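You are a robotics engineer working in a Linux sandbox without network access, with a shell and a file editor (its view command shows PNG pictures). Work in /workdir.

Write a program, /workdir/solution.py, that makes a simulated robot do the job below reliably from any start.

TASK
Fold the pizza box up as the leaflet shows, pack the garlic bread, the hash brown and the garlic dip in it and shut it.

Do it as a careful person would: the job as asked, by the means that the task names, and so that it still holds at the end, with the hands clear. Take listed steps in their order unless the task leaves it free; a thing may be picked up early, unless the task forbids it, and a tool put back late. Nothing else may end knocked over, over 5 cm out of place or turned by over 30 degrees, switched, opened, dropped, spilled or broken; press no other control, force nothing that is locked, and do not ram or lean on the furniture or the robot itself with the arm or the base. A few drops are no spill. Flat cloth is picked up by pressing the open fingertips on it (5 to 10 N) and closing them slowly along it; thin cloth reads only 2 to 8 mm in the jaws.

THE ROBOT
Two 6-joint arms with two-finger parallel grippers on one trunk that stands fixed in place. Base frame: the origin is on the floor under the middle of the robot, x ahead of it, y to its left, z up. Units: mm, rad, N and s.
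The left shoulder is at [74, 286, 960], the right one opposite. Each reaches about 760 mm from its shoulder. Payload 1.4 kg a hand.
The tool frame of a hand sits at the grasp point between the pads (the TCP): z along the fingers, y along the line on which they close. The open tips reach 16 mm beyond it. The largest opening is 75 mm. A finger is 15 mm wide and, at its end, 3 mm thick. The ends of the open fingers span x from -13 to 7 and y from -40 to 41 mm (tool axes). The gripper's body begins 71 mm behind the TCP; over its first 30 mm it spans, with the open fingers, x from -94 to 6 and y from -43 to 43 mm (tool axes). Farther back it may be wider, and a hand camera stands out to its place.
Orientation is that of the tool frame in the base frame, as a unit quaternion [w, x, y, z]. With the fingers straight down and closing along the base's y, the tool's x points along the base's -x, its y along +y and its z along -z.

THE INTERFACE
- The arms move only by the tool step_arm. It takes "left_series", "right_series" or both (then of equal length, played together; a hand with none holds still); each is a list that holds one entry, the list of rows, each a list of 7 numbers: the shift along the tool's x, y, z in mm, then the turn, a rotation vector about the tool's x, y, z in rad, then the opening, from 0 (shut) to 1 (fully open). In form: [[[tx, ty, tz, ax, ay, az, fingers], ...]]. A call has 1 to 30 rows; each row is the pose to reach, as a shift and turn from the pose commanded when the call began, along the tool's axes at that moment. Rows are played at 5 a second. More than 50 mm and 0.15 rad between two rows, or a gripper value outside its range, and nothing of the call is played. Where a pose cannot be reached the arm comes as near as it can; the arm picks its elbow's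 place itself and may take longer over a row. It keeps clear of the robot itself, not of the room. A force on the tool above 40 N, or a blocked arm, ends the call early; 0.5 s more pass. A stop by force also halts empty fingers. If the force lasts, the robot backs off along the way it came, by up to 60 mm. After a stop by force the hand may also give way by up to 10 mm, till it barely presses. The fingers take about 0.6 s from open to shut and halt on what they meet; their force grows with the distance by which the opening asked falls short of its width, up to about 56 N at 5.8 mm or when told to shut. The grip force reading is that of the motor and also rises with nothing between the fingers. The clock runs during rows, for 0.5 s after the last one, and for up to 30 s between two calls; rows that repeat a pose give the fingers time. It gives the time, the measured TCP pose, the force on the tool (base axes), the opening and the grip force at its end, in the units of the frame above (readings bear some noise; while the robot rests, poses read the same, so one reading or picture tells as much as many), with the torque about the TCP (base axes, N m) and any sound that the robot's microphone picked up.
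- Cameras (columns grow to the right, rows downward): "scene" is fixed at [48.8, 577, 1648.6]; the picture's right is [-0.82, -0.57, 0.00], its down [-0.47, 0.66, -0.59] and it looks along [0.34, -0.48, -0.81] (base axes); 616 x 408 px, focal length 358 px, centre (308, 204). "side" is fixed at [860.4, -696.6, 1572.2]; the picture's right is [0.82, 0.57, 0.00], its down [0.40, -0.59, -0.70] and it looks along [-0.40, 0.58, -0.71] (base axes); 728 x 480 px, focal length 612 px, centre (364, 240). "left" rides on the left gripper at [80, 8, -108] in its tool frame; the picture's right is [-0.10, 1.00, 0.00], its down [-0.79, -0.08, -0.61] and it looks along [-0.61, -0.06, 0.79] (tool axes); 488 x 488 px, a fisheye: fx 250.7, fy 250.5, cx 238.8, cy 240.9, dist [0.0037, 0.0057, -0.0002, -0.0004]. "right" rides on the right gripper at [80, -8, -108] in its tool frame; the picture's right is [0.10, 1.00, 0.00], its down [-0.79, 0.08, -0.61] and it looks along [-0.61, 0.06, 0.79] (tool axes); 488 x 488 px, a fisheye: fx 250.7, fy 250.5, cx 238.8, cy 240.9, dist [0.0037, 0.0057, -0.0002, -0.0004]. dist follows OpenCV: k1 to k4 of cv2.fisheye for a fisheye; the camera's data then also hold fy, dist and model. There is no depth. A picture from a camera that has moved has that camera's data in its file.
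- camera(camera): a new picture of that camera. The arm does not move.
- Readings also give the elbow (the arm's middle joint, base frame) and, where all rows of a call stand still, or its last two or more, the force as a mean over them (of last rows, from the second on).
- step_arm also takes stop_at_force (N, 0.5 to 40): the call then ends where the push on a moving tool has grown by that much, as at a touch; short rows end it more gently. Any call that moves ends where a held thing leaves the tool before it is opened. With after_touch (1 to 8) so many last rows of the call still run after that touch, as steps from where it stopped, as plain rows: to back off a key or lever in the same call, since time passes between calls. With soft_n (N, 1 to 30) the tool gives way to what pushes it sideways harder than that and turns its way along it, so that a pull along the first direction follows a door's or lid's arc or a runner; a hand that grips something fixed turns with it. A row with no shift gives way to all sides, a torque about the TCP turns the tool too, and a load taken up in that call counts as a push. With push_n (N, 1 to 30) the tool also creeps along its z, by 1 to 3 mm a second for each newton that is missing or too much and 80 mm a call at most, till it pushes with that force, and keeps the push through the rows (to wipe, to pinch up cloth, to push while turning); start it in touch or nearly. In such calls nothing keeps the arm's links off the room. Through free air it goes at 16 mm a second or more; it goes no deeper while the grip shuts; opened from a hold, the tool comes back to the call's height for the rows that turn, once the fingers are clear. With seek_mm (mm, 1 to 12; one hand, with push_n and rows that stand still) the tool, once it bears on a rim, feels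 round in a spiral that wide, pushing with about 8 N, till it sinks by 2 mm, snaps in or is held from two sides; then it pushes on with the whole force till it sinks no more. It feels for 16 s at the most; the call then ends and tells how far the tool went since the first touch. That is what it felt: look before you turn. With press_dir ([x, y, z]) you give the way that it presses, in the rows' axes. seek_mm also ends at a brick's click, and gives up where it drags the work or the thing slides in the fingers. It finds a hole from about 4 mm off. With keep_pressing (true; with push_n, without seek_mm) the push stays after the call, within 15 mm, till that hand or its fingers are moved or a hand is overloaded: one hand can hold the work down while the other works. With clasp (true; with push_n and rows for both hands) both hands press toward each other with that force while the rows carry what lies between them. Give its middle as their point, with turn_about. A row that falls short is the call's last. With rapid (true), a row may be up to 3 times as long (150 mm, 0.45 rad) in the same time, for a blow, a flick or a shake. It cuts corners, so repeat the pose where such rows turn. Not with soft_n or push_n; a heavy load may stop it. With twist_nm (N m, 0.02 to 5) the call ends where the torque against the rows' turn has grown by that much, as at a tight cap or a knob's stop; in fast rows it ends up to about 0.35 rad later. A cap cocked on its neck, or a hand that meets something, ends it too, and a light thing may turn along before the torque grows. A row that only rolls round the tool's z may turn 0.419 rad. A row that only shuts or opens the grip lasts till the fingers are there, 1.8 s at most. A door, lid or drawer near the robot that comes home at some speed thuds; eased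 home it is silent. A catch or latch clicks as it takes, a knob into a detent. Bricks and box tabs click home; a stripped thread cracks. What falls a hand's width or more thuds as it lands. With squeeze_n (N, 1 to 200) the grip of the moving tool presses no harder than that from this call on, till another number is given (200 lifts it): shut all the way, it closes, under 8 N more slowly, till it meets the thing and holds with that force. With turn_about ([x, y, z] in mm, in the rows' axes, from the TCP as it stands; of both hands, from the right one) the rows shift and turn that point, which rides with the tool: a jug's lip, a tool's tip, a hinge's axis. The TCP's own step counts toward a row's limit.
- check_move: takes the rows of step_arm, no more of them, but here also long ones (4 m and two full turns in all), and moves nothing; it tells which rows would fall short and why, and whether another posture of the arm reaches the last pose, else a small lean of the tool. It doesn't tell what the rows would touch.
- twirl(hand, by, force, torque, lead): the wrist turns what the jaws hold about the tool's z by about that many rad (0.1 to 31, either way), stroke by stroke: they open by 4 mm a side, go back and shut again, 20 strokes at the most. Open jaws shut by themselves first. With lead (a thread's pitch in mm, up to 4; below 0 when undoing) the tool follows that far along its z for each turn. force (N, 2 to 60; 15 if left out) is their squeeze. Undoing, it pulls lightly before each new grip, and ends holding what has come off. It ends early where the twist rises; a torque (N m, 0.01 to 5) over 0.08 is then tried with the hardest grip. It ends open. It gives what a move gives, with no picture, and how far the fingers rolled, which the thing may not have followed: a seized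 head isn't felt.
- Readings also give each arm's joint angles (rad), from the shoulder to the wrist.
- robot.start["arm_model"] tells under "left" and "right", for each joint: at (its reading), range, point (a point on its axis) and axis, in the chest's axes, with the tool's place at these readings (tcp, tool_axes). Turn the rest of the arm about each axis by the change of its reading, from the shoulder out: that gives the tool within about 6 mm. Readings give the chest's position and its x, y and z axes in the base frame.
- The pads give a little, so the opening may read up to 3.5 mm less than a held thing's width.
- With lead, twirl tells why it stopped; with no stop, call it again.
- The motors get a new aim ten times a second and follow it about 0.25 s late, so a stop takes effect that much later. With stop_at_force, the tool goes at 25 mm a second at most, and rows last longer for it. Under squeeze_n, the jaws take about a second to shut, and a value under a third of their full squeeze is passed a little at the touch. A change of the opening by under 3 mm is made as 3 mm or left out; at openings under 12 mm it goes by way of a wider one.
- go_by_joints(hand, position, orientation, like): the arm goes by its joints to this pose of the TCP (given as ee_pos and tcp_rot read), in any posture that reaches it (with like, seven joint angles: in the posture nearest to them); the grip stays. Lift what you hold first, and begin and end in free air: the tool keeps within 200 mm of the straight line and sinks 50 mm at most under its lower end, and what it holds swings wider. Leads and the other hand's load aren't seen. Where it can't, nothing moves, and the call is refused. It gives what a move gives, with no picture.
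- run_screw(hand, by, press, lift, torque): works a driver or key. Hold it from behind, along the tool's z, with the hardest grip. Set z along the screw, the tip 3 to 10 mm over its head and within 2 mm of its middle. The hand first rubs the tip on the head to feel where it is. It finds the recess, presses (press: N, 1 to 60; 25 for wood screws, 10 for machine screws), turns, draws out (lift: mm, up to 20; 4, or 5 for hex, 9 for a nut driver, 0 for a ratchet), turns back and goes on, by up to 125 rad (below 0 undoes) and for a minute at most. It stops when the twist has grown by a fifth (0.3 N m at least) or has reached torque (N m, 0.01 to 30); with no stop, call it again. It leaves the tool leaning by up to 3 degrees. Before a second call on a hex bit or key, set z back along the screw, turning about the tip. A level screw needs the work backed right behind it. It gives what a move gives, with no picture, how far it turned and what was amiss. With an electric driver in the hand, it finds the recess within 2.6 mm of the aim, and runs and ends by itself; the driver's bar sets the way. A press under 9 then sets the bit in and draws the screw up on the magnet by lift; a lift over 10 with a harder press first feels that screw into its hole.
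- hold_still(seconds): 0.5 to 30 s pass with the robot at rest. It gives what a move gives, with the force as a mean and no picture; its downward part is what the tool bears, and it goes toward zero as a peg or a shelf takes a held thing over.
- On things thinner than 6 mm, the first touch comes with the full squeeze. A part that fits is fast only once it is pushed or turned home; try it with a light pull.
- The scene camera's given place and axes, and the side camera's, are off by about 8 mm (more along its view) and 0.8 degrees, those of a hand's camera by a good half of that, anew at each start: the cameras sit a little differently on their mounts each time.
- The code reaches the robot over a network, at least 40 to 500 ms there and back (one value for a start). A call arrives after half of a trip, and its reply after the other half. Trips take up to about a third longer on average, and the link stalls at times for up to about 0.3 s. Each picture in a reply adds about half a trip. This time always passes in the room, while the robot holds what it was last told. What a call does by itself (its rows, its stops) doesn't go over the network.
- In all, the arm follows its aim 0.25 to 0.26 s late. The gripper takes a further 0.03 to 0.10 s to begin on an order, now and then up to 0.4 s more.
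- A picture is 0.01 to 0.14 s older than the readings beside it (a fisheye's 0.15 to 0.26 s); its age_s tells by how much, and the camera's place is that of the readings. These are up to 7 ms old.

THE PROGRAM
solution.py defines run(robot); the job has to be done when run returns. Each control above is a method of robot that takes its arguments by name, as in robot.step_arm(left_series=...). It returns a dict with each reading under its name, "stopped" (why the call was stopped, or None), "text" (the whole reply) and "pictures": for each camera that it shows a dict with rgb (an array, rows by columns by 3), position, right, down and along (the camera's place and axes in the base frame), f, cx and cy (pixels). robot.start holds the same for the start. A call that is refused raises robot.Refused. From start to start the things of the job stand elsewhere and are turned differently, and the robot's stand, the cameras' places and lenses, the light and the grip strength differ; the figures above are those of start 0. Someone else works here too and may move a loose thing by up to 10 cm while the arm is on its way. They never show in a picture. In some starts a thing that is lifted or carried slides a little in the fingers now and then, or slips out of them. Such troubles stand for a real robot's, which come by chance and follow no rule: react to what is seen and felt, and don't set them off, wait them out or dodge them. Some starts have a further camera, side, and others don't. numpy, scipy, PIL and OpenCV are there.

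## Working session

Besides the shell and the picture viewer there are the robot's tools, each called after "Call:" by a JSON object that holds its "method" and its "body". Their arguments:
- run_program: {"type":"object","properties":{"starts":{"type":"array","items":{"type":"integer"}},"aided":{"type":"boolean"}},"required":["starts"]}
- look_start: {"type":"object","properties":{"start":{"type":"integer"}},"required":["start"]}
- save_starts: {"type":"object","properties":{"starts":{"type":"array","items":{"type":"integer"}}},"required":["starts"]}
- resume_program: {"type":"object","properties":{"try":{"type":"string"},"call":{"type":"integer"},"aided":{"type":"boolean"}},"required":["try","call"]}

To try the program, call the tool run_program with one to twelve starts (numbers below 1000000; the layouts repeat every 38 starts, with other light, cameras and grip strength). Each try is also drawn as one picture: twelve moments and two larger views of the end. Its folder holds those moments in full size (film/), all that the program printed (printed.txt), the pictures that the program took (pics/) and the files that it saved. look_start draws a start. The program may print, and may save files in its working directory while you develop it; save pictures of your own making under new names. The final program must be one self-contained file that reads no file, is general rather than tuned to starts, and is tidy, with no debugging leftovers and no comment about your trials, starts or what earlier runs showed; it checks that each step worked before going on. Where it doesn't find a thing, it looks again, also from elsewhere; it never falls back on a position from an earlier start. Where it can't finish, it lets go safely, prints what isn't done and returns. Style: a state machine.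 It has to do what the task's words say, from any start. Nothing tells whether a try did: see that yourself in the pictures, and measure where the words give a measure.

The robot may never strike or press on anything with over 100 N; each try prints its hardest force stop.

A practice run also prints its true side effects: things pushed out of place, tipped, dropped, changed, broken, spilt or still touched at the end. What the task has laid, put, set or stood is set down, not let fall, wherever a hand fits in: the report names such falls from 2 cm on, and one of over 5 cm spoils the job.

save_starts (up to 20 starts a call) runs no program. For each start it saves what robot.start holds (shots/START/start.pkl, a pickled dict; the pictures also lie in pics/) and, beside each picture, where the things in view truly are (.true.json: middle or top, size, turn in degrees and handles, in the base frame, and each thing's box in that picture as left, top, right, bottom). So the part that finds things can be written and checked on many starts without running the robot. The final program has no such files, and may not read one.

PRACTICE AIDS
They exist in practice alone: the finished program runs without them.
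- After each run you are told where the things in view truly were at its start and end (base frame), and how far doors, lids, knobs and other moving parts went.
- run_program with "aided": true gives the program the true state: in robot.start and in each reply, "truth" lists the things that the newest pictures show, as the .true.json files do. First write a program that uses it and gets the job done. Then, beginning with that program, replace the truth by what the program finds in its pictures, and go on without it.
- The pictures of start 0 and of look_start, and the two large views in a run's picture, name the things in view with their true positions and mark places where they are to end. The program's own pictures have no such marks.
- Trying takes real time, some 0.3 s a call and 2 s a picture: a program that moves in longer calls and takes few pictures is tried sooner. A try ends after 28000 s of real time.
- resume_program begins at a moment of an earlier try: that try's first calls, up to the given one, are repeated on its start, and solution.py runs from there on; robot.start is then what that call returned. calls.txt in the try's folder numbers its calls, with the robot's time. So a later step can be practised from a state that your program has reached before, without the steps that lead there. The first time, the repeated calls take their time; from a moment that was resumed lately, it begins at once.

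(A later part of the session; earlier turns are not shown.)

```bash
cd /workdir; ls; ls src dev; wc -l src/*.py dev/*.py
```

```text
dev
pics
runs
shots
solution.py
src
start0
view
dev:
armdata.pkl
base.py
calls.py
camutil.py
e1.py
e10.py
e11.py
e12.py
e13.py
e14.py
e15.py
e16.py
e2.py
e3.py
e4.py
e5.py
e6.py
e7.py
e8.py
e9.py
fake.py
fing.py
fitarm.py
fitarm2.py
fitarm3.py
fitarm4.py
last
layouts.pkl
lib.py
mk
mont.py
rig.py
stiff.py
survey.py
survey2.py
survey3.py
t1.py
t2.py
t3.py
up.py
x_common.py

src:
a_geometry.py
b_box.py
c_vision.py
d_arm.py
e_belief.py
f_robot.py
g_space.py
h_moves.py
    86 src/a_geometry.py
   130 src/b_box.py
   234 src/c_vision.py
   158 src/d_arm.py
   108 src/e_belief.py
   107 src/f_robot.py
    54 src/g_space.py
    82 src/h_moves.py
   108 dev/base.py
    10 dev/calls.py
    26 dev/camutil.py
    15 dev/e1.py
    25 dev/e10.py
    38 dev/e11.py
    19 dev/e12.py
    19 dev/e13.py
    21 dev/e14.py
     6 dev/e15.py
    16 dev/e16.py
    28 dev/e2.py
    11 dev/e3.py
    29 dev/e4.py
    26 dev/e5.py
     7 dev/e6.py
    17 dev/e7.py
    25 dev/e8.py
    19 dev/e9.py
    24 dev/fake.py
    70 dev/fing.py
    16 dev/fitarm.py
    28 dev/fitarm2.py
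    29 dev/fitarm3.py
    35 dev/fitarm4.py
    24 dev/lib.py
    16 dev/mont.py
    62 dev/rig.py
    11 dev/stiff.py
    17 dev/survey.py
    14 dev/survey2.py
    13 dev/survey3.py
    17 dev/t1.py
    12 dev/t2.py
    17 dev/t3.py
     6 dev/up.py
    47 dev/x_common.py
  1882 total
```

```bash
cd /workdir; cat src/a_geometry.py src/b_box.py src/c_vision.py
```

```text
import math

import cv2
import numpy as np
from scipy.linalg import block_diag
from scipy.ndimage import gaussian_filter, map_coordinates, maximum_filter1d
from scipy.optimize import least_squares
from scipy.spatial import ConvexHull
from scipy.spatial.transform import Rotation

X, Y, Z = np.eye(3)
HANDS = ('left', 'right')


# --------------------------------------------------------------------------
# Geometry (mm; poses are 4 x 4 matrices)
# --------------------------------------------------------------------------

def unit(v):
    v = np.asarray(v, float)
    return v / np.linalg.norm(v, axis=-1, keepdims=True)


def sind(degrees):
    return math.sin(math.radians(degrees))


def cosd(degrees):
    return math.cos(math.radians(degrees))


def rotation(vector):
    return cv2.Rodrigues(np.asarray(vector, float))[0]


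def rotation_vector(matrix):
    return Rotation.from_matrix(matrix).as_rotvec()


def turn(axis, degrees):
    return rotation(unit(axis) * math.radians(degrees))


def pose(position=(0, 0, 0), axes=None):
    result = np.eye(4)
    result[:3, 3] = position
    if axes is not None:
        result[:3, :3] = axes
    return result


def inverse(t):
    return pose(-t[:3, :3].T @ t[:3, 3], t[:3, :3].T)


def apply(t, points):
    return np.asarray(points, float) @ t[:3, :3].T + t[:3, 3]


def about(point, matrix):
    """The pose that turns space by `matrix` round `point`."""
    point = np.asarray(point, float)
    return pose(point - matrix @ point, matrix)


def tool_axes(along, camera_side):
    """Tool axes with the fingers pointing `along` and x (the camera) toward `camera_side`."""
    z = unit(along)
    x = unit(np.asarray(camera_side, float) - z * (z @ camera_side))
    return np.column_stack([x, np.cross(z, x), z])


def blend(a, b, share):
    """The pose that lies `share` of the way from a to b."""
    swing = rotation(rotation_vector(a[:3, :3].T @ b[:3, :3]) * share)
    return pose(a[:3, 3] + share * (b[:3, 3] - a[:3, 3]), a[:3, :3] @ swing)


def gap(a, b):
    """Distance (mm) and angle (rad) between two poses."""
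    return (np.linalg.norm(a[:3, 3] - b[:3, 3]),
            np.linalg.norm(rotation_vector(a[:3, :3].T @ b[:3, :3])))


def heading(t):
    return math.degrees(math.atan2(t[1, 0], t[0, 0]))


# --------------------------------------------------------------------------
# The box.  Its frame has the origin under the middle of the floor, u across
# the blank, v toward the lid and z up.  "-" and "+" name the sign of u.
# --------------------------------------------------------------------------

CARD = 3.0
SIDE_U, SIDE_EDGE_U, EAR_V = 101.5, 149.7, 103.2
FRONT_V, TOP_V, INNER_V, INNER_EDGE_V = -106.5, -154.5, -161.2, -207.0
BACK_V, LID_V, FLAP_V, FLAP_EDGE_V = 106.9, 154.7, 358.2, 398.5
WING_U, WING_EDGE_U = 97.2, 137.5
WALL = SIDE_EDGE_U - SIDE_U
SIGNS = {'-': -1, '+': 1}


class Panel:
    """One stiff piece of the blank: its parent, the crease to it, and its cut edges."""

    def __init__(self, parent, crease, cuts):
        self.parent = parent
        self.cuts = [np.array(cut, float) for cut in cuts]
        corners = np.vstack(self.cuts + ([crease] if crease else [])).astype(np.float32)
        self.hull = cv2.convexHull(corners)[:, 0].astype(float)
        self.middle = self.hull.mean(0)
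        along = np.roll(self.hull, -1, 0) - self.hull
        self.normals = unit(np.column_stack([along[:, 1], -along[:, 0]]))
        self.offsets = (self.normals * self.hull).sum(1)
        self.crease = None
        if crease:
            self.crease = np.array([[*end, CARD / 2] for end in crease])
            self.axis = unit(self.crease[1] - self.crease[0])
            if np.cross(self.axis, np.r_[self.middle, 0] - self.crease[0])[2] < 0:
                self.axis = -self.axis


def mirrored(points, sign):
    return [(sign * u, v) for u, v in points]


def both(points):
    return [mirrored(points, -1), mirrored(points, 1)]


def across(half, v):
    return [(-half, v), (half, v)]


def blank_panels():
    corners = [(SIDE_U, FRONT_V), (SIDE_U, -EAR_V)], [(SIDE_U, EAR_V), (SIDE_U, BACK_V)]
    tab = [(98.5, INNER_V), (96, INNER_EDGE_V), (74, INNER_EDGE_V), (72.5, -210.2),
           (40.5, -210.2), (39, INNER_EDGE_V), (0, INNER_EDGE_V)]
    panels = {
        'floor': Panel(None, None, both(corners[0]) + both(corners[1])),
        'front': Panel('floor', across(SIDE_U, FRONT_V), both([(103, FRONT_V), (103, TOP_V)])),
        'top': Panel('front', across(98.5, TOP_V), both([(98.5, TOP_V), (98.5, INNER_V)])),
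        'inner': Panel('top', across(98.5, INNER_V), both(tab)),
        'back': Panel('floor', across(SIDE_U, BACK_V), both([(103, BACK_V), (103, LID_V)])),
        'lid': Panel('back', across(WING_U, LID_V),
                     both([(WING_U, LID_V), (WING_U, 161)]) + both([(WING_U, 352), (WING_U, FLAP_V)])),
        'flap': Panel('lid', across(93, FLAP_V), both([(93, FLAP_V), (81.5, FLAP_EDGE_V), (0, FLAP_EDGE_V)])),
    }
    wing = [(WING_U, 161), (108, 165), (118, 173), (127, 185), (WING_EDGE_U, 205),
            (WING_EDGE_U, 337), (WING_U, 352)]
    for end, sign in SIGNS.items():
        panels['side' + end] = Panel('floor', mirrored([(SIDE_U, -EAR_V), (SIDE_U, EAR_V)], sign),
                                     [mirrored([(SIDE_EDGE_U, -EAR_V), (SIDE_EDGE_U, EAR_V)], sign)])
        for name, way, tip in (('front ear', -1, 162.7), ('back ear', 1, 158.3)):
            ear = [(105, way * EAR_V), (105, way * tip), (138.5, way * tip),
                   (148, way * (tip - 17)), (148, way * EAR_V)]
            panels[name + end] = Panel('side' + end, mirrored([ear[0], ear[-1]], sign), [mirrored(ear, sign)])
        panels['wing' + end] = Panel('lid', mirrored([wing[0], wing[-1]], sign), [mirrored(wing, sign)])
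    return panels


PANELS = blank_panels()
SLOTS = both([(38, -97.8), (75, -97.8), (75, -102.2), (38, -102.2), (38, -97.8)])


def panel_poses(folds):
    """For each panel, the pose that takes its flat place to its folded place."""
    poses = {}
    for name, panel in PANELS.items():
        if panel.parent is None:
            poses[name] = np.eye(4)
        else:
            poses[name] = poses[panel.parent] @ about(panel.crease[0], turn(panel.axis, folds.get(name, 0)))
    return poses


def first_hits(poses, eye, targets):
    """Where the lines from the eye to the targets meet each panel (0 eye, 1 target, inf never)."""
    hits = np.full((len(PANELS), len(targets)), np.inf)
    for row, (name, panel) in enumerate(PANELS.items()):
        back = inverse(poses[name])
        start = apply(back, eye)
        way = apply(back, targets) - start
        with np.errstate(divide='ignore', invalid='ignore'):
            for face in (0, CARD):
                share = (face - start[2]) / way[:, 2]
                spot = start[:2] + share[:, None] * way[:, :2]
                inside = (share > 0) & (spot @ panel.normals.T <= panel.offsets).all(1)
                hits[row] = np.where(inside, np.minimum(share, hits[row]), hits[row])
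    return hits


def line_marks(spacing=7.0):
    """Points along all cut edges and creases: panel, is-crease, place, direction, outward normal."""
    marks = []

    def add(name, a, b, is_crease, inside, outward=1):
        length = np.linalg.norm(b - a)
        along = (b - a) / length
        normal = np.array([along[1], -along[0]])
        normal *= outward * np.sign(normal @ (a - inside))
        count = int((length - 3) / spacing + 0.4)
        for k in range(count):
            place = a + along * (1.5 + (length - 3) * (k + 0.5) / count)
            marks.append((list(PANELS).index(name), is_crease, [*place, CARD / 2], [*along, 0], [*normal, 0]))

    for name, panel in PANELS.items():
        for cut in panel.cuts:
            for a, b in zip(cut, cut[1:]):
                add(name, a, b, False, panel.middle)
        if panel.crease is not None:
            add(name, panel.crease[0, :2], panel.crease[1, :2], True, panel.middle)
    return [np.array(column) for column in zip(*marks)]


MARK_PANEL, MARK_CREASE, MARK_PLACE, MARK_ALONG, MARK_OUT = line_marks()


# --------------------------------------------------------------------------
# Pictures
# --------------------------------------------------------------------------

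class Picture:
    """A picture with its lens; `eye` is the camera's pose (x right, y down, z along)."""

    def __init__(self, data):
        self.rgb = np.asarray(data['rgb'], np.float32)
        axes = np.column_stack([data['right'], data['down'], data['along']])
        self.eye = pose(data['position'], Rotation.from_matrix(axes).as_matrix())
        self.focal = np.array([data['f'], data.get('fy', data['f'])])
        self.centre = np.array([data['cx'], data['cy']])
        self.dist = data['dist'] if data.get('model') == 'fisheye' else None
        smooth = gaussian_filter(self.rgb, (0.6, 0.6, 0))
        red, blue = smooth[..., 0], smooth[..., 2]
        self.warmth = (red - blue) / (red + blue + 25)
        self.light = np.log(smooth.mean(2) + 12)
        self.usable = np.zeros(self.light.shape, np.uint8)
        self.usable[4:-4, 4:-4] = 1
        if self.dist is not None:
            rows, columns = np.indices(self.usable.shape)
            self.usable[np.hypot(columns - self.centre[0], rows - self.centre[1]) > 1.06 * self.focal[0]] = 0

    def project(self, points):
        """Pixels of points given in the camera's frame."""
        side, depth = points[..., :2], points[..., 2:]
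        if self.dist is None:
            return self.centre + self.focal * side / np.maximum(depth, 1e-3)
        radius = np.linalg.norm(side, axis=-1, keepdims=True) + 1e-9
        angle = np.minimum(np.arctan2(radius, depth), 1.7)
        bent = angle * (1 + sum(k * angle ** (2 * i + 2) for i, k in enumerate(self.dist)))
        return self.centre + self.focal * side * bent / radius

    def rays(self, pixels):
        """Unit directions, in the camera's frame, of pixels."""
        side = (np.asarray(pixels, float) - self.centre) / self.focal
        bent = np.linalg.norm(side, axis=-1, keepdims=True) + 1e-9
        if self.dist is None:
            angle = np.arctan(bent)
        else:
            angle = bent
            for _ in range(5):
                angle = bent / (1 + sum(k * angle ** (2 * i + 2) for i, k in enumerate(self.dist)))
        return np.concatenate([side / bent * np.sin(angle), np.cos(angle)], -1)

    @staticmethod
    def read(layer, pixels, order=1):
        return map_coordinates(layer, [pixels[..., 1], pixels[..., 0]], order=order, mode='nearest')

    def sees(self, pixels):
        return self.read(self.usable, pixels, 0) > 0

    def hide(self, hulls):
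        """Marks convex bodies, given in the camera's frame, as covering the picture."""
        cover = np.zeros_like(self.usable)
        for hull in hulls:
            share = np.linspace(0, 1, 5)[:, None, None, None]
            lines = self.project(hull[:, None] * share + hull[None] * (1 - share)).reshape(-1, 2)
            cv2.fillConvexPoly(cover, cv2.convexHull(np.clip(lines, -2000, 2000).astype(np.int32)), 1)
        self.usable[cv2.dilate(cover, np.ones((11, 11), np.uint8)) > 0] = 0


OUTLINE, OVERLAP, SCORE = 0, 1, 2
LINE_WEIGHTS = np.array([1.0, 0.5, 0.4])


def mark_places(poses, chosen, lifts):
    frames = np.array([poses[name] for name in PANELS])[MARK_PANEL[chosen]]
    places = MARK_PLACE[chosen] + lifts[:, None] * Z
    return np.einsum('nij,nj->ni', frames[:, :3, :3], places) + frames[:, :3, 3], frames[:, :3, :3]


class Lines:
    """The box's lines as a picture should show them, from the camera pose `eye` in the box's frame.

    An OUTLINE has card on its inner side only, an OVERLAP on both, a SCORE is an unfolded crease.
    """

    def __init__(self, picture, eye, folds, panels=None):
        poses = panel_poses(folds)
        every = np.arange(len(MARK_PANEL))
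        middle, axes = mark_places(poses, every, np.zeros(len(every)))
        along = np.einsum('nij,nj->ni', axes, MARK_ALONG)
        out = np.einsum('nij,nj->ni', axes, MARK_OUT)
        sight = middle - eye[:3, 3]
        aside = unit(np.cross(along, sight))
        aside *= np.sign((aside * out).sum(1))[:, None]
        facing = -np.sign((axes[:, :, 2] * sight).sum(1))
        fold = np.array([abs(folds.get(name, 0)) for name in PANELS])[MARK_PANEL]
        score = MARK_CREASE & (fold < 20)
        lifts = CARD / 2 * np.where(score, facing, np.sign((axes[:, :, 2] * aside).sum(1)))
        places = middle + lifts[:, None] * axes[:, :, 2]
        distance = np.linalg.norm(sight, axis=1)
        hidden = first_hits(poses, eye[:3, 3], places - 1.0 * out).min(0) < 1 - 9 / distance
        backed = np.isfinite(first_hits(poses, eye[:3, 3], places + 2.0 * aside).min(0))
        narrow = np.isfinite(first_hits(poses, eye[:3, 3], places + 5.0 * aside).min(0))
        kinds = np.where(score, SCORE, np.where(backed, OVERLAP, OUTLINE))
        into = inverse(eye)
        pixels = picture.project(apply(into, places))
        tangents = picture.project(apply(into, places + along)) - pixels
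        normals = unit(tangents)[:, ::-1] * [1, -1]
        outward = picture.project(apply(into, places + aside)) - pixels
        normals *= np.sign((normals * outward).sum(1))[:, None]
        keep = (~hidden & picture.sees(pixels) & (np.linalg.norm(tangents, axis=1) > 0.15)
                & (np.abs((axes[:, :, 2] * unit(sight)).sum(1)) > 0.06) & (score | (backed == narrow)))
        if panels is not None:
            keep &= np.isin(MARK_PANEL, [list(PANELS).index(name) for name in panels])
        self.chosen, self.lifts, self.kinds = every[keep], lifts[keep], kinds[keep]
        self.places, self.pixels, self.normals = places[keep], pixels[keep], normals[keep]

    def evidence(self, picture, reach):
        """How much each line shows (0 to 1) when moved along its normal, and those shifts in pixels."""
        shifts = np.arange(-reach - 3, reach + 3.01, 0.5)
        tangents = self.normals[:, ::-1] * [1, -1]
        grid = (self.pixels[:, None, None] + shifts[None, :, None, None] * self.normals[:, None, None]
                + np.array([-2., 0, 2])[None, None, :, None] * tangents[:, None, None])
        warmth = picture.read(picture.warmth, grid).mean(2)
        light = picture.read(picture.light, grid).mean(2)
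        outline = (warmth[:, 3:-9] - warmth[:, 9:-3]) / 0.10
        overlap = np.abs(light[:, 4:-8] - light[:, 8:-4]) / 0.12
        score = (np.minimum(light[:, :-12], light[:, 12:]) - light[:, 6:-6]) / 0.04
        on_card = np.minimum(warmth[:, :-12], warmth[:, 12:]) > picture.card_warmth - 0.08
        by_card = warmth[:, :-12] > picture.card_warmth - 0.08
        kinds = self.kinds[:, None]
        value = np.where(kinds == OUTLINE, outline * by_card, np.where(kinds == OVERLAP, overlap, score) * on_card)
        value = np.maximum(value, 0) * picture.sees(grid[:, 6:-6, 1])
        return value / (1 + value), shifts[6:-6]

    def match(self, picture, reach):
        """How far along its normal each line is found, and its weight (0 if it is not)."""
        value, shifts = self.evidence(picture, reach)
        best = (value * (1 - 0.35 * (shifts / reach) ** 2)).argmax(1).clip(1, len(shifts) - 2)
        rows = np.arange(len(best))
        sharp = value / (1 - value)
        before, peak, after = (sharp[rows, best + k] for k in (-1, 0, 1))
        fine = 0.25 * (after - before) / np.maximum(2 * peak - before - after, 1e-6)
        found = (peak > 0.45) & (peak >= np.maximum(before, after))
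        return shifts[best] + fine.clip(-0.5, 0.5), found * LINE_WEIGHTS[self.kinds]


def card_warmth(picture, eye, folds):
    """The card's colour in this picture, from where the box should lie."""
    poses = panel_poses(folds)
    spots = np.vstack([apply(poses[name], np.c_[0.8 * panel.hull + 0.2 * panel.middle, np.zeros(len(panel.hull))])
                       for name, panel in PANELS.items()] +
                      [[(u, v, CARD) for u in range(-80, 81, 20) for v in range(-80, 81, 20)]])
    pixels = picture.project(apply(inverse(eye), spots))
    pixels = pixels[picture.sees(pixels)]
    return np.percentile(picture.read(picture.warmth, pixels), 70) if len(pixels) else 0.2


def shifted(eye, change, pivot):
    """The pose moved by three shifts (mm) and three turns (degrees) round the pivot."""
    return pose(change[:3]) @ about(pivot, rotation(np.radians(change[3:6]))) @ eye


def shift_between(eye, moved, pivot):
    move = moved @ inverse(eye)
    return np.r_[apply(move, pivot) - pivot, np.degrees(rotation_vector(move[:3, :3]))]


class Fit:
    """The camera's pose in the box's frame, and the `loose` folds, fitted to a picture.

    `spread` is the covariance of the guess, as `shifted` round the camera counts it.
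    `loose` maps each fold that may change to its own spread in degrees.
    """

    def __init__(self, picture, eye, spread, folds, loose, panels=None):
        self.picture, self.guess, self.given, self.names = picture, eye, folds, list(loose)
        prior = block_diag(spread, np.diag(np.square(list(loose.values()))))[:6 + len(loose), :6 + len(loose)]
        self.change, self.covariance = np.zeros(len(prior)), prior
        self.count, self.share = 0, 0.0
        for reach in (None, 5, 3, 2):
            lines = Lines(picture, *self.state(self.change), panels)
            if len(lines.pixels) < 8:
                break
            now = self.offsets(lines, self.change)
            slopes = np.array([(self.offsets(lines, self.change + 0.01 * e) - now) / 0.01
                               for e in np.eye(len(prior))]).T
            if reach is None:
                self.change = self.search(lines, slopes, prior)
            else:
                self.refine(lines, slopes, prior, reach)
        self.eye, self.folds = self.state(self.change)
        self.doubts = dict(zip(self.names, np.sqrt(np.diag(self.covariance))[6:]))

    def state(self, change):
        folds = dict(self.given)
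        for name, delta in zip(self.names, change[6:]):
            folds[name] = folds.get(name, 0) + delta
        return shifted(self.guess, change, self.guess[:3, 3]), folds

    def offsets(self, lines, change):
        eye, folds = self.state(change)
        places = mark_places(panel_poses(folds), lines.chosen, lines.lifts)[0]
        return ((self.picture.project(apply(inverse(eye), places)) - lines.pixels) * lines.normals).sum(1)

    def search(self, lines, slopes, prior):
        """Tries many changes, ever closer round those that lay most lines on the picture's."""
        root = np.linalg.cholesky(prior)
        slopes = slopes @ root
        reach = min(math.ceil(3 * np.percentile(np.linalg.norm(slopes, axis=1), 80)), 60)
        if reach <= 4:
            return self.change
        value, shifts = lines.evidence(self.picture, reach)
        value = np.maximum(value - 0.15, 0) * LINE_WEIGHTS[lines.kinds][:, None] ** 2
        value[:, [0, -1]] = 0
        chance = np.random.default_rng(0)
        tries = chance.normal(size=(6000, len(prior))) * 1.2
        for blur in reach / np.array([7, 9, 12, 16, 24, 40]):
            wide = gaussian_filter(maximum_filter1d(value, 1 + 2 * round(blur), axis=1), (0, blur + 1))
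            index = np.rint((tries @ slopes.T - shifts[0]) * 2).astype(int).clip(0, len(shifts) - 1)
            total = wide[np.arange(len(wide)), index].sum(1) - 0.15 * (tries ** 2).sum(1)
            best = tries[np.argsort(-total)[:60]]
            mixed = best[chance.integers(60, size=(3, 2500))]
            tries = np.vstack([best, mixed[0] + chance.uniform(0.1, 0.7, (2500, 1)) * (mixed[1] - mixed[2])])
        return root @ best[0]

    def refine(self, lines, slopes, prior, reach):
        found, weight = lines.match(self.picture, reach)
        stiffness, step = np.linalg.inv(prior), np.zeros(len(prior))
        for width in (reach, reach / 2, reach / 3, reach / 4, reach / 4):
            trust = weight / (1 + ((slopes @ step - found) / max(width, 0.6)) ** 2) ** 2
            information = slopes.T @ (slopes * trust[:, None]) + stiffness
            step = np.linalg.solve(information, slopes.T @ (trust * found) - stiffness @ self.change)
        self.change = self.change + step
        self.covariance = np.linalg.inv(information)
        good = (weight > 0) & (np.abs(slopes @ step - found) < 1.0)
        outline = lines.kinds == OUTLINE
        self.count, self.share = int(good.sum()), float(good[outline].sum() / max(outline.sum(), 1))
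```

```bash
cd /workdir; cat src/d_arm.py src/e_belief.py
```

```text
# --------------------------------------------------------------------------
# The arms
# --------------------------------------------------------------------------

JOINTS = [0, 1, 3, 4, 5, 6]
OPEN = 75.0
TIP = np.array([2.0, 0, 16.0])
MOTOR_STIFFNESS = np.array([230, 330, 450, 12, 12, 11.0])        # N m a rad, seen in the readings
GEAR_GIVE = np.radians([0.04, 0.04, 0.02, 0.53, 0.7, 0.5])        # rad a N m, not seen in them


class Chain:
    """An arm's six joints: a swivel, three pitch joints, and two that cross in the wrist."""

    def __init__(self, model, chest):
        self.home = np.array(model['at'])[JOINTS]
        self.limits = np.array(model['range'])[JOINTS]
        self.points = np.array(model['point'])[JOINTS] + chest
        self.axes = unit(np.array(model['axis'])[JOINTS])
        self.tool = pose(np.array(model['tcp']) + chest,
                         Rotation.from_matrix(np.array(model['tool_axes']).T).as_matrix())
        wrist = self.points[5] + self.axes[5] * (self.axes[5] @ (self.points[4] - self.points[5]))
        self.wrist = apply(inverse(self.tool), wrist)
        self.shoulder = np.linalg.norm((self.points[1] - self.points[0])[:2]), self.points[1, 2]
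        self.links = np.linalg.norm(np.diff([*self.points[1:4], wrist], axis=0), axis=1)
        angles = self.shape(self.tool[None])[0][0]
        self.signs = np.sign([self.shape(self.forward(self.home + 0.05 * e)[None])[0][0][k] - angles[k]
                              for k, e in enumerate(np.eye(6))])
        self.zero = self.home - self.signs * angles

    def unfold(self, angles):
        """The tool's pose, and each joint's point and axis."""
        link, points, axes = np.eye(4), [], []
        for point, axis, change in zip(self.points, self.axes, angles - self.home):
            points.append(apply(link, point))
            axes.append(link[:3, :3] @ axis)
            link = link @ about(point, rotation(axis * change))
        return link @ self.tool, np.array(points), np.array(axes)

    def forward(self, angles):
        return self.unfold(angles)[0]

    def shape(self, tools):
        """For many tool poses: the joints' plain angles, and shoulder, elbow, neck and wrist."""
        wrist = tools[:, :3, :3] @ self.wrist + tools[:, :3, 3]
        foot = self.points[0] * [1, 1, 0]
        out = unit((wrist - foot) * [1, 1, 0])
        side = np.cross(Z, out)
        along, camera = tools[:, :3, 2], tools[:, :3, 0]
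        pitch = np.arctan2((along * out).sum(1), -along[:, 2])
        yaw = np.arcsin((along * side).sum(1).clip(-1, 1))
        ahead = np.cos(pitch)[:, None] * out + np.sin(pitch)[:, None] * Z
        roll = np.arctan2((np.cross(ahead, along) * camera).sum(1), -(ahead * camera).sum(1))
        neck = wrist + self.links[2] * np.cross(ahead, side)
        shoulder = foot + self.shoulder[0] * out + self.shoulder[1] * Z
        reach, rise = ((neck - shoulder) * out).sum(1), neck[:, 2] - shoulder[:, 2]
        upper, fore = self.links[:2]
        bend = np.arccos(((reach ** 2 + rise ** 2 - upper ** 2 - fore ** 2) / (2 * upper * fore)).clip(-1, 1))
        lift = np.arctan2(rise, reach) + np.arctan2(fore * np.sin(bend), upper + fore * np.cos(bend))
        elbow = shoulder + upper * (np.cos(lift)[:, None] * out + np.sin(lift)[:, None] * Z)
        angles = np.column_stack([np.arctan2(out[:, 1], out[:, 0]), lift, bend, pitch - lift + bend, yaw, roll])
        return angles, np.stack([shoulder, elbow, neck, wrist], 1)

    def solve(self, tools):
        """The joint angles for many tool poses."""
        return self.zero + self.signs * self.shape(np.asarray(tools))[0]

    def sweep(self, start, goal):
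        """The tool's pose at each share of a way on which all joints turn evenly."""
        a, b = self.solve([start, goal])
        return lambda share: self.forward(a + share * (b - a))

    def slack(self, tools):
        """How far (rad) the joints stay from their limits and the elbow from being straight."""
        angles = self.solve(tools)
        return np.minimum(angles - self.limits[:, 0] - [0, 0, 0.3, 0, 0.3, 0],
                          self.limits[:, 1] - angles - [0, 0, 0, 0, 0.3, 0]).min(1)

    def torques(self, angles, load):
        """On each joint (N m): from the arm's weight, and from a load (force, moment round the TCP)."""
        tool, points, axes = self.unfold(angles)
        middles = [(points[1] + points[2]) / 2, (points[2] + points[3]) / 2, (points[3] + points[4]) / 2,
                   points[5], apply(tool, [-42, 0, -95])]
        weights = np.triu(np.ones((6, 5)), -1) * [12.8, 9.8, 4.4, 3.9, 6.9]
        levers = (weights[..., None] * (np.array(middles)[None] - points[:, None])).sum(1)
        return ((np.cross(levers, -Z) * axes).sum(1) / 1000,
                ((np.cross(tool[:3, 3] - points, load[:3]) / 1000 + load[3:]) * axes).sum(1))


FINGER_PROFILE = [(16, -8, 2.0), (0, -23, 4.6), (-11, -30, 6.5), (-30, -46, 14.5), (-50, -80, 23), (-66, -92, 25)]


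def finger_offset(width):
    return 0.515 * width


def hand_hulls(width):
    """Convex pieces of a hand in its tool frame: two fingers, the rail, the motor, the camera's rod."""
    hulls = []
    for sign in (-1, 1):
        finger = np.array([(x, sign * (finger_offset(width) + y), z) for z, back, thick in FINGER_PROFILE
                           for x in (6.0, back) for y in (0, thick)])
        hulls += [finger[:12], finger[8:]]
    for xs, ys, zs in (((-94, 8), (-46, 46), (-92, -62)), ((-76, -12), (-32, 32), (-165, -92)),
                       ((-12, 98), (-18, 18), (-124, -92))):
        hulls.append(np.array([(x, y, z) for x in xs for y in ys for z in zs], float))
    return hulls


def finger_outline():
    """Points on the open fingers' outline as their camera sees it: place, direction, outside, weight."""
    marks = []
    edges = [((6, 1.76, 16), (6, 6.5, -11), Y, 8, 1), ((6, 6.5, -11), (6, 22.6, -50), Y, 10, 1),
             ((6, 0, 16), (6, 1.76, 16), Z, 1, 4),
             ((-10.1, 0, 16), (-23.2, 0, 0), -Y, 6, 1), ((-23.2, 0, 0), (-42.2, 0, -30), -Y, 8, 1)]
    for flip in ([1, -1, 1], [1, 1, 1]):
        for a, b, outside, count, weight in edges:
            a, b = (np.array([a, b]) + finger_offset(OPEN) * Y) * flip
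            marks += [(a + (b - a) * (k + 1) / (count + 1), unit(b - a), outside * flip, weight)
                      for k in range(count)]
    return [np.array(column) for column in zip(*marks)]


def remounted(mount, change):
    return mount @ pose(change[:3], rotation(np.radians(change[3:])))


def fit_mount(picture, mount):
    """How a hand's camera sits off its given place, from the open fingers: change, covariance, or None."""
    places, along, outside, weights = finger_outline()
    spread = np.array([5, 5, 5, 0.3, 0.3, 0.3])

    def pixels(change, points=places):
        return picture.project(apply(inverse(remounted(mount, change)), points))

    change = np.zeros(6)
    normals = unit(pixels(change, places + along) - pixels(change))[:, ::-1] * [1, -1]
    normals *= np.sign((normals * (pixels(change, places + outside) - pixels(change))).sum(1))[:, None]
    rise = np.dstack(np.gradient(gaussian_filter(picture.light, 1.0))[::-1])
    tries = np.mgrid[-15:16, -15:16, -18:19:3].reshape(3, -1).T
    spots = np.rint(picture.project(apply(inverse(mount), places) - tries[:, None])).astype(int)
    change[:3] = tries[((rise[spots[..., 1], spots[..., 0]] * normals).sum(2).clip(0, 0.15) @ weights).argmax()]
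    grey = gaussian_filter(picture.rgb.mean(2), 0.6)
    for reach in (3, 2, 1.5):
        shifts = np.arange(-reach - 1, reach + 1.01, 0.25)
        values = picture.read(grey, pixels(change)[:, None] + shifts[:, None] * normals[:, None])
        steps = values[:, 8:] - values[:, :-8]
        peaks = np.maximum(steps - 0.6 * steps.max(1, keepdims=True), 0) + 1e-9
        found = pixels(change) + (peaks @ shifts[4:-4] / peaks.sum(1))[:, None] * normals
        trust = np.sqrt(weights) * (steps.max(1) > 8) / 0.4
        fit = least_squares(lambda x: np.r_[((pixels(x) - found) * normals).sum(1) * trust, x / spread],
                            change, loss='soft_l1')
        change = fit.x
    if np.mean((np.abs(fit.fun[:-6]) < 2) & (trust > 0)) < 0.75:
        return None
    return change, np.linalg.inv(fit.jac.T @ fit.jac) + np.diag([0.4, 0.1, 1.0, 0, 0, 0])


# --------------------------------------------------------------------------
# What is known: the box's place and folds, and the errors of arms and cameras
# --------------------------------------------------------------------------

TABLE = 740.0
NO_LOAD = np.zeros(6)


class Belief:
    """A Kalman filter.  The table's top is the reference; all else is measured against the box on it."""

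    ARM = [8, 8, 8, 1, 1, 1.5, 1, 1, 2.5, 2.5, 2.5]        # the foot's shift and tilt, the joints' offsets
    MOUNT = [5, 5, 5, 0.3, 0.3, 0.3]
    FIXED = [10, 10, 14, 0.8, 0.8, 0.8]
    SPREADS = {'box': [0, 0, 0], 'left arm': ARM, 'right arm': ARM, 'left': MOUNT, 'right': MOUNT,
               'scene': FIXED, 'side': FIXED}
    NOISE = np.diag(np.square([0.6, 0.6, 0.6, 0.12, 0.12, 0.12]))

    def __init__(self, chains):
        self.chains = chains
        ends = np.cumsum([len(spread) for spread in self.SPREADS.values()])
        self.parts = {name: slice(end - len(spread), end) for (name, spread), end in zip(self.SPREADS.items(), ends)}
        self.state = np.zeros(ends[-1])
        self.covariance = np.diag(np.concatenate(list(self.SPREADS.values())) ** 2)
        self.folds = dict.fromkeys(list(PANELS)[1:], 0.0)

    def part(self, name, state=None):
        return (self.state if state is None else state)[self.parts[name]]

    def reset(self, name, values, covariance):
        part = self.parts[name]
        self.state[part] = values
        self.covariance[part, :] = self.covariance[:, part] = 0
        self.covariance[part, part] = covariance

    def loosen(self, name, spread):
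        part = self.parts[name]
        self.covariance[part, part] += np.diag(np.square(spread, dtype=float))

    def box(self, state=None):
        x, y, yaw = self.part('box', state)
        return pose([x, y, TABLE], turn(Z, yaw))

    def foot(self, hand, state=None):
        errors = self.part(hand + ' arm', state)
        return shifted(np.eye(4), np.r_[errors[:5], 0], self.chains[hand].points[0])

    def joint_errors(self, hand, angles, load, state=None):
        sag = GEAR_GIVE * sum(self.chains[hand].torques(angles, load))
        return np.radians(self.part(hand + ' arm', state)[5:]) + sag

    def truly(self, hand, angles, load=NO_LOAD, state=None):
        """The pose that takes what is read at these joint angles to where it truly is."""
        chain = self.chains[hand]
        bent = chain.forward(angles + self.joint_errors(hand, angles, load, state))
        return self.foot(hand, state) @ bent @ inverse(chain.forward(angles))

    def order(self, hand, tool, push=NO_LOAD):
        """The pose to command, so that the tool is truly at `tool` while it exerts the load `push`."""
        chain = self.chains[hand]
        angles = chain.solve([inverse(self.foot(hand)) @ tool])[0]
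        give = chain.torques(angles, push)[1] / MOTOR_STIFFNESS
        return chain.forward(angles - self.joint_errors(hand, angles, -push) + give)

    def eye(self, camera, picture, angles=None, state=None):
        """Where the camera was, in the box's frame."""
        eye = remounted(picture.eye, self.part(camera, state))
        if camera in HANDS:
            eye = self.truly(camera, angles, state=state) @ eye
        return inverse(self.box(state)) @ eye

    def slopes(self, measure, names):
        slopes = np.zeros((len(measure(self.state)), len(self.state)))
        for name in names:
            for k in range(self.parts[name].start, self.parts[name].stop):
                slopes[:, k] = (measure(self.state + 0.01 * np.eye(len(self.state))[k]) - measure(self.state)) / 0.01
        return slopes

    def fit(self, camera, picture, angles, loose, panels=None):
        """Fits the box to a picture; `accept` then takes the result over."""
        eye = self.eye(camera, picture, angles)
        slopes = self.slopes(lambda state: shift_between(eye, self.eye(camera, picture, angles, state), eye[:3, 3]),
                             ['box', camera] + [camera + ' arm'] * (camera in HANDS))
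        spread = slopes @ self.covariance @ slopes.T + self.NOISE
        picture.card_warmth = card_warmth(picture, eye, self.folds)
        fit = Fit(picture, eye, spread, self.folds, loose, panels)
        fit.gain = self.covariance @ slopes.T @ np.linalg.inv(spread)
        fit.learnt = spread - fit.covariance[:6, :6]
        fit.surprise = math.sqrt(fit.change[:6] @ np.linalg.solve(spread, fit.change[:6]))
        return fit

    def accept(self, fit):
        self.state += fit.gain @ fit.change[:6]
        self.covariance -= fit.gain @ fit.learnt @ fit.gain.T
        self.covariance = (self.covariance + self.covariance.T) / 2
        self.folds = fit.folds

    def touched(self, hand, angles, load, place, height):
        """Takes over that the point of the hand that is read to be at `place` is truly at this height."""
        def measure(state):
            return apply(self.truly(hand, angles, load, state), place)[2:]
        self.loosen(hand + ' arm', [0, 0, 0.4] + [0] * 8)
        slopes = self.slopes(measure, [hand + ' arm'])
        gain = self.covariance @ slopes.T / (slopes @ self.covariance @ slopes.T + 0.2 ** 2)
        self.state += gain @ (height - measure(self.state))
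        self.covariance -= gain @ slopes @ self.covariance
```

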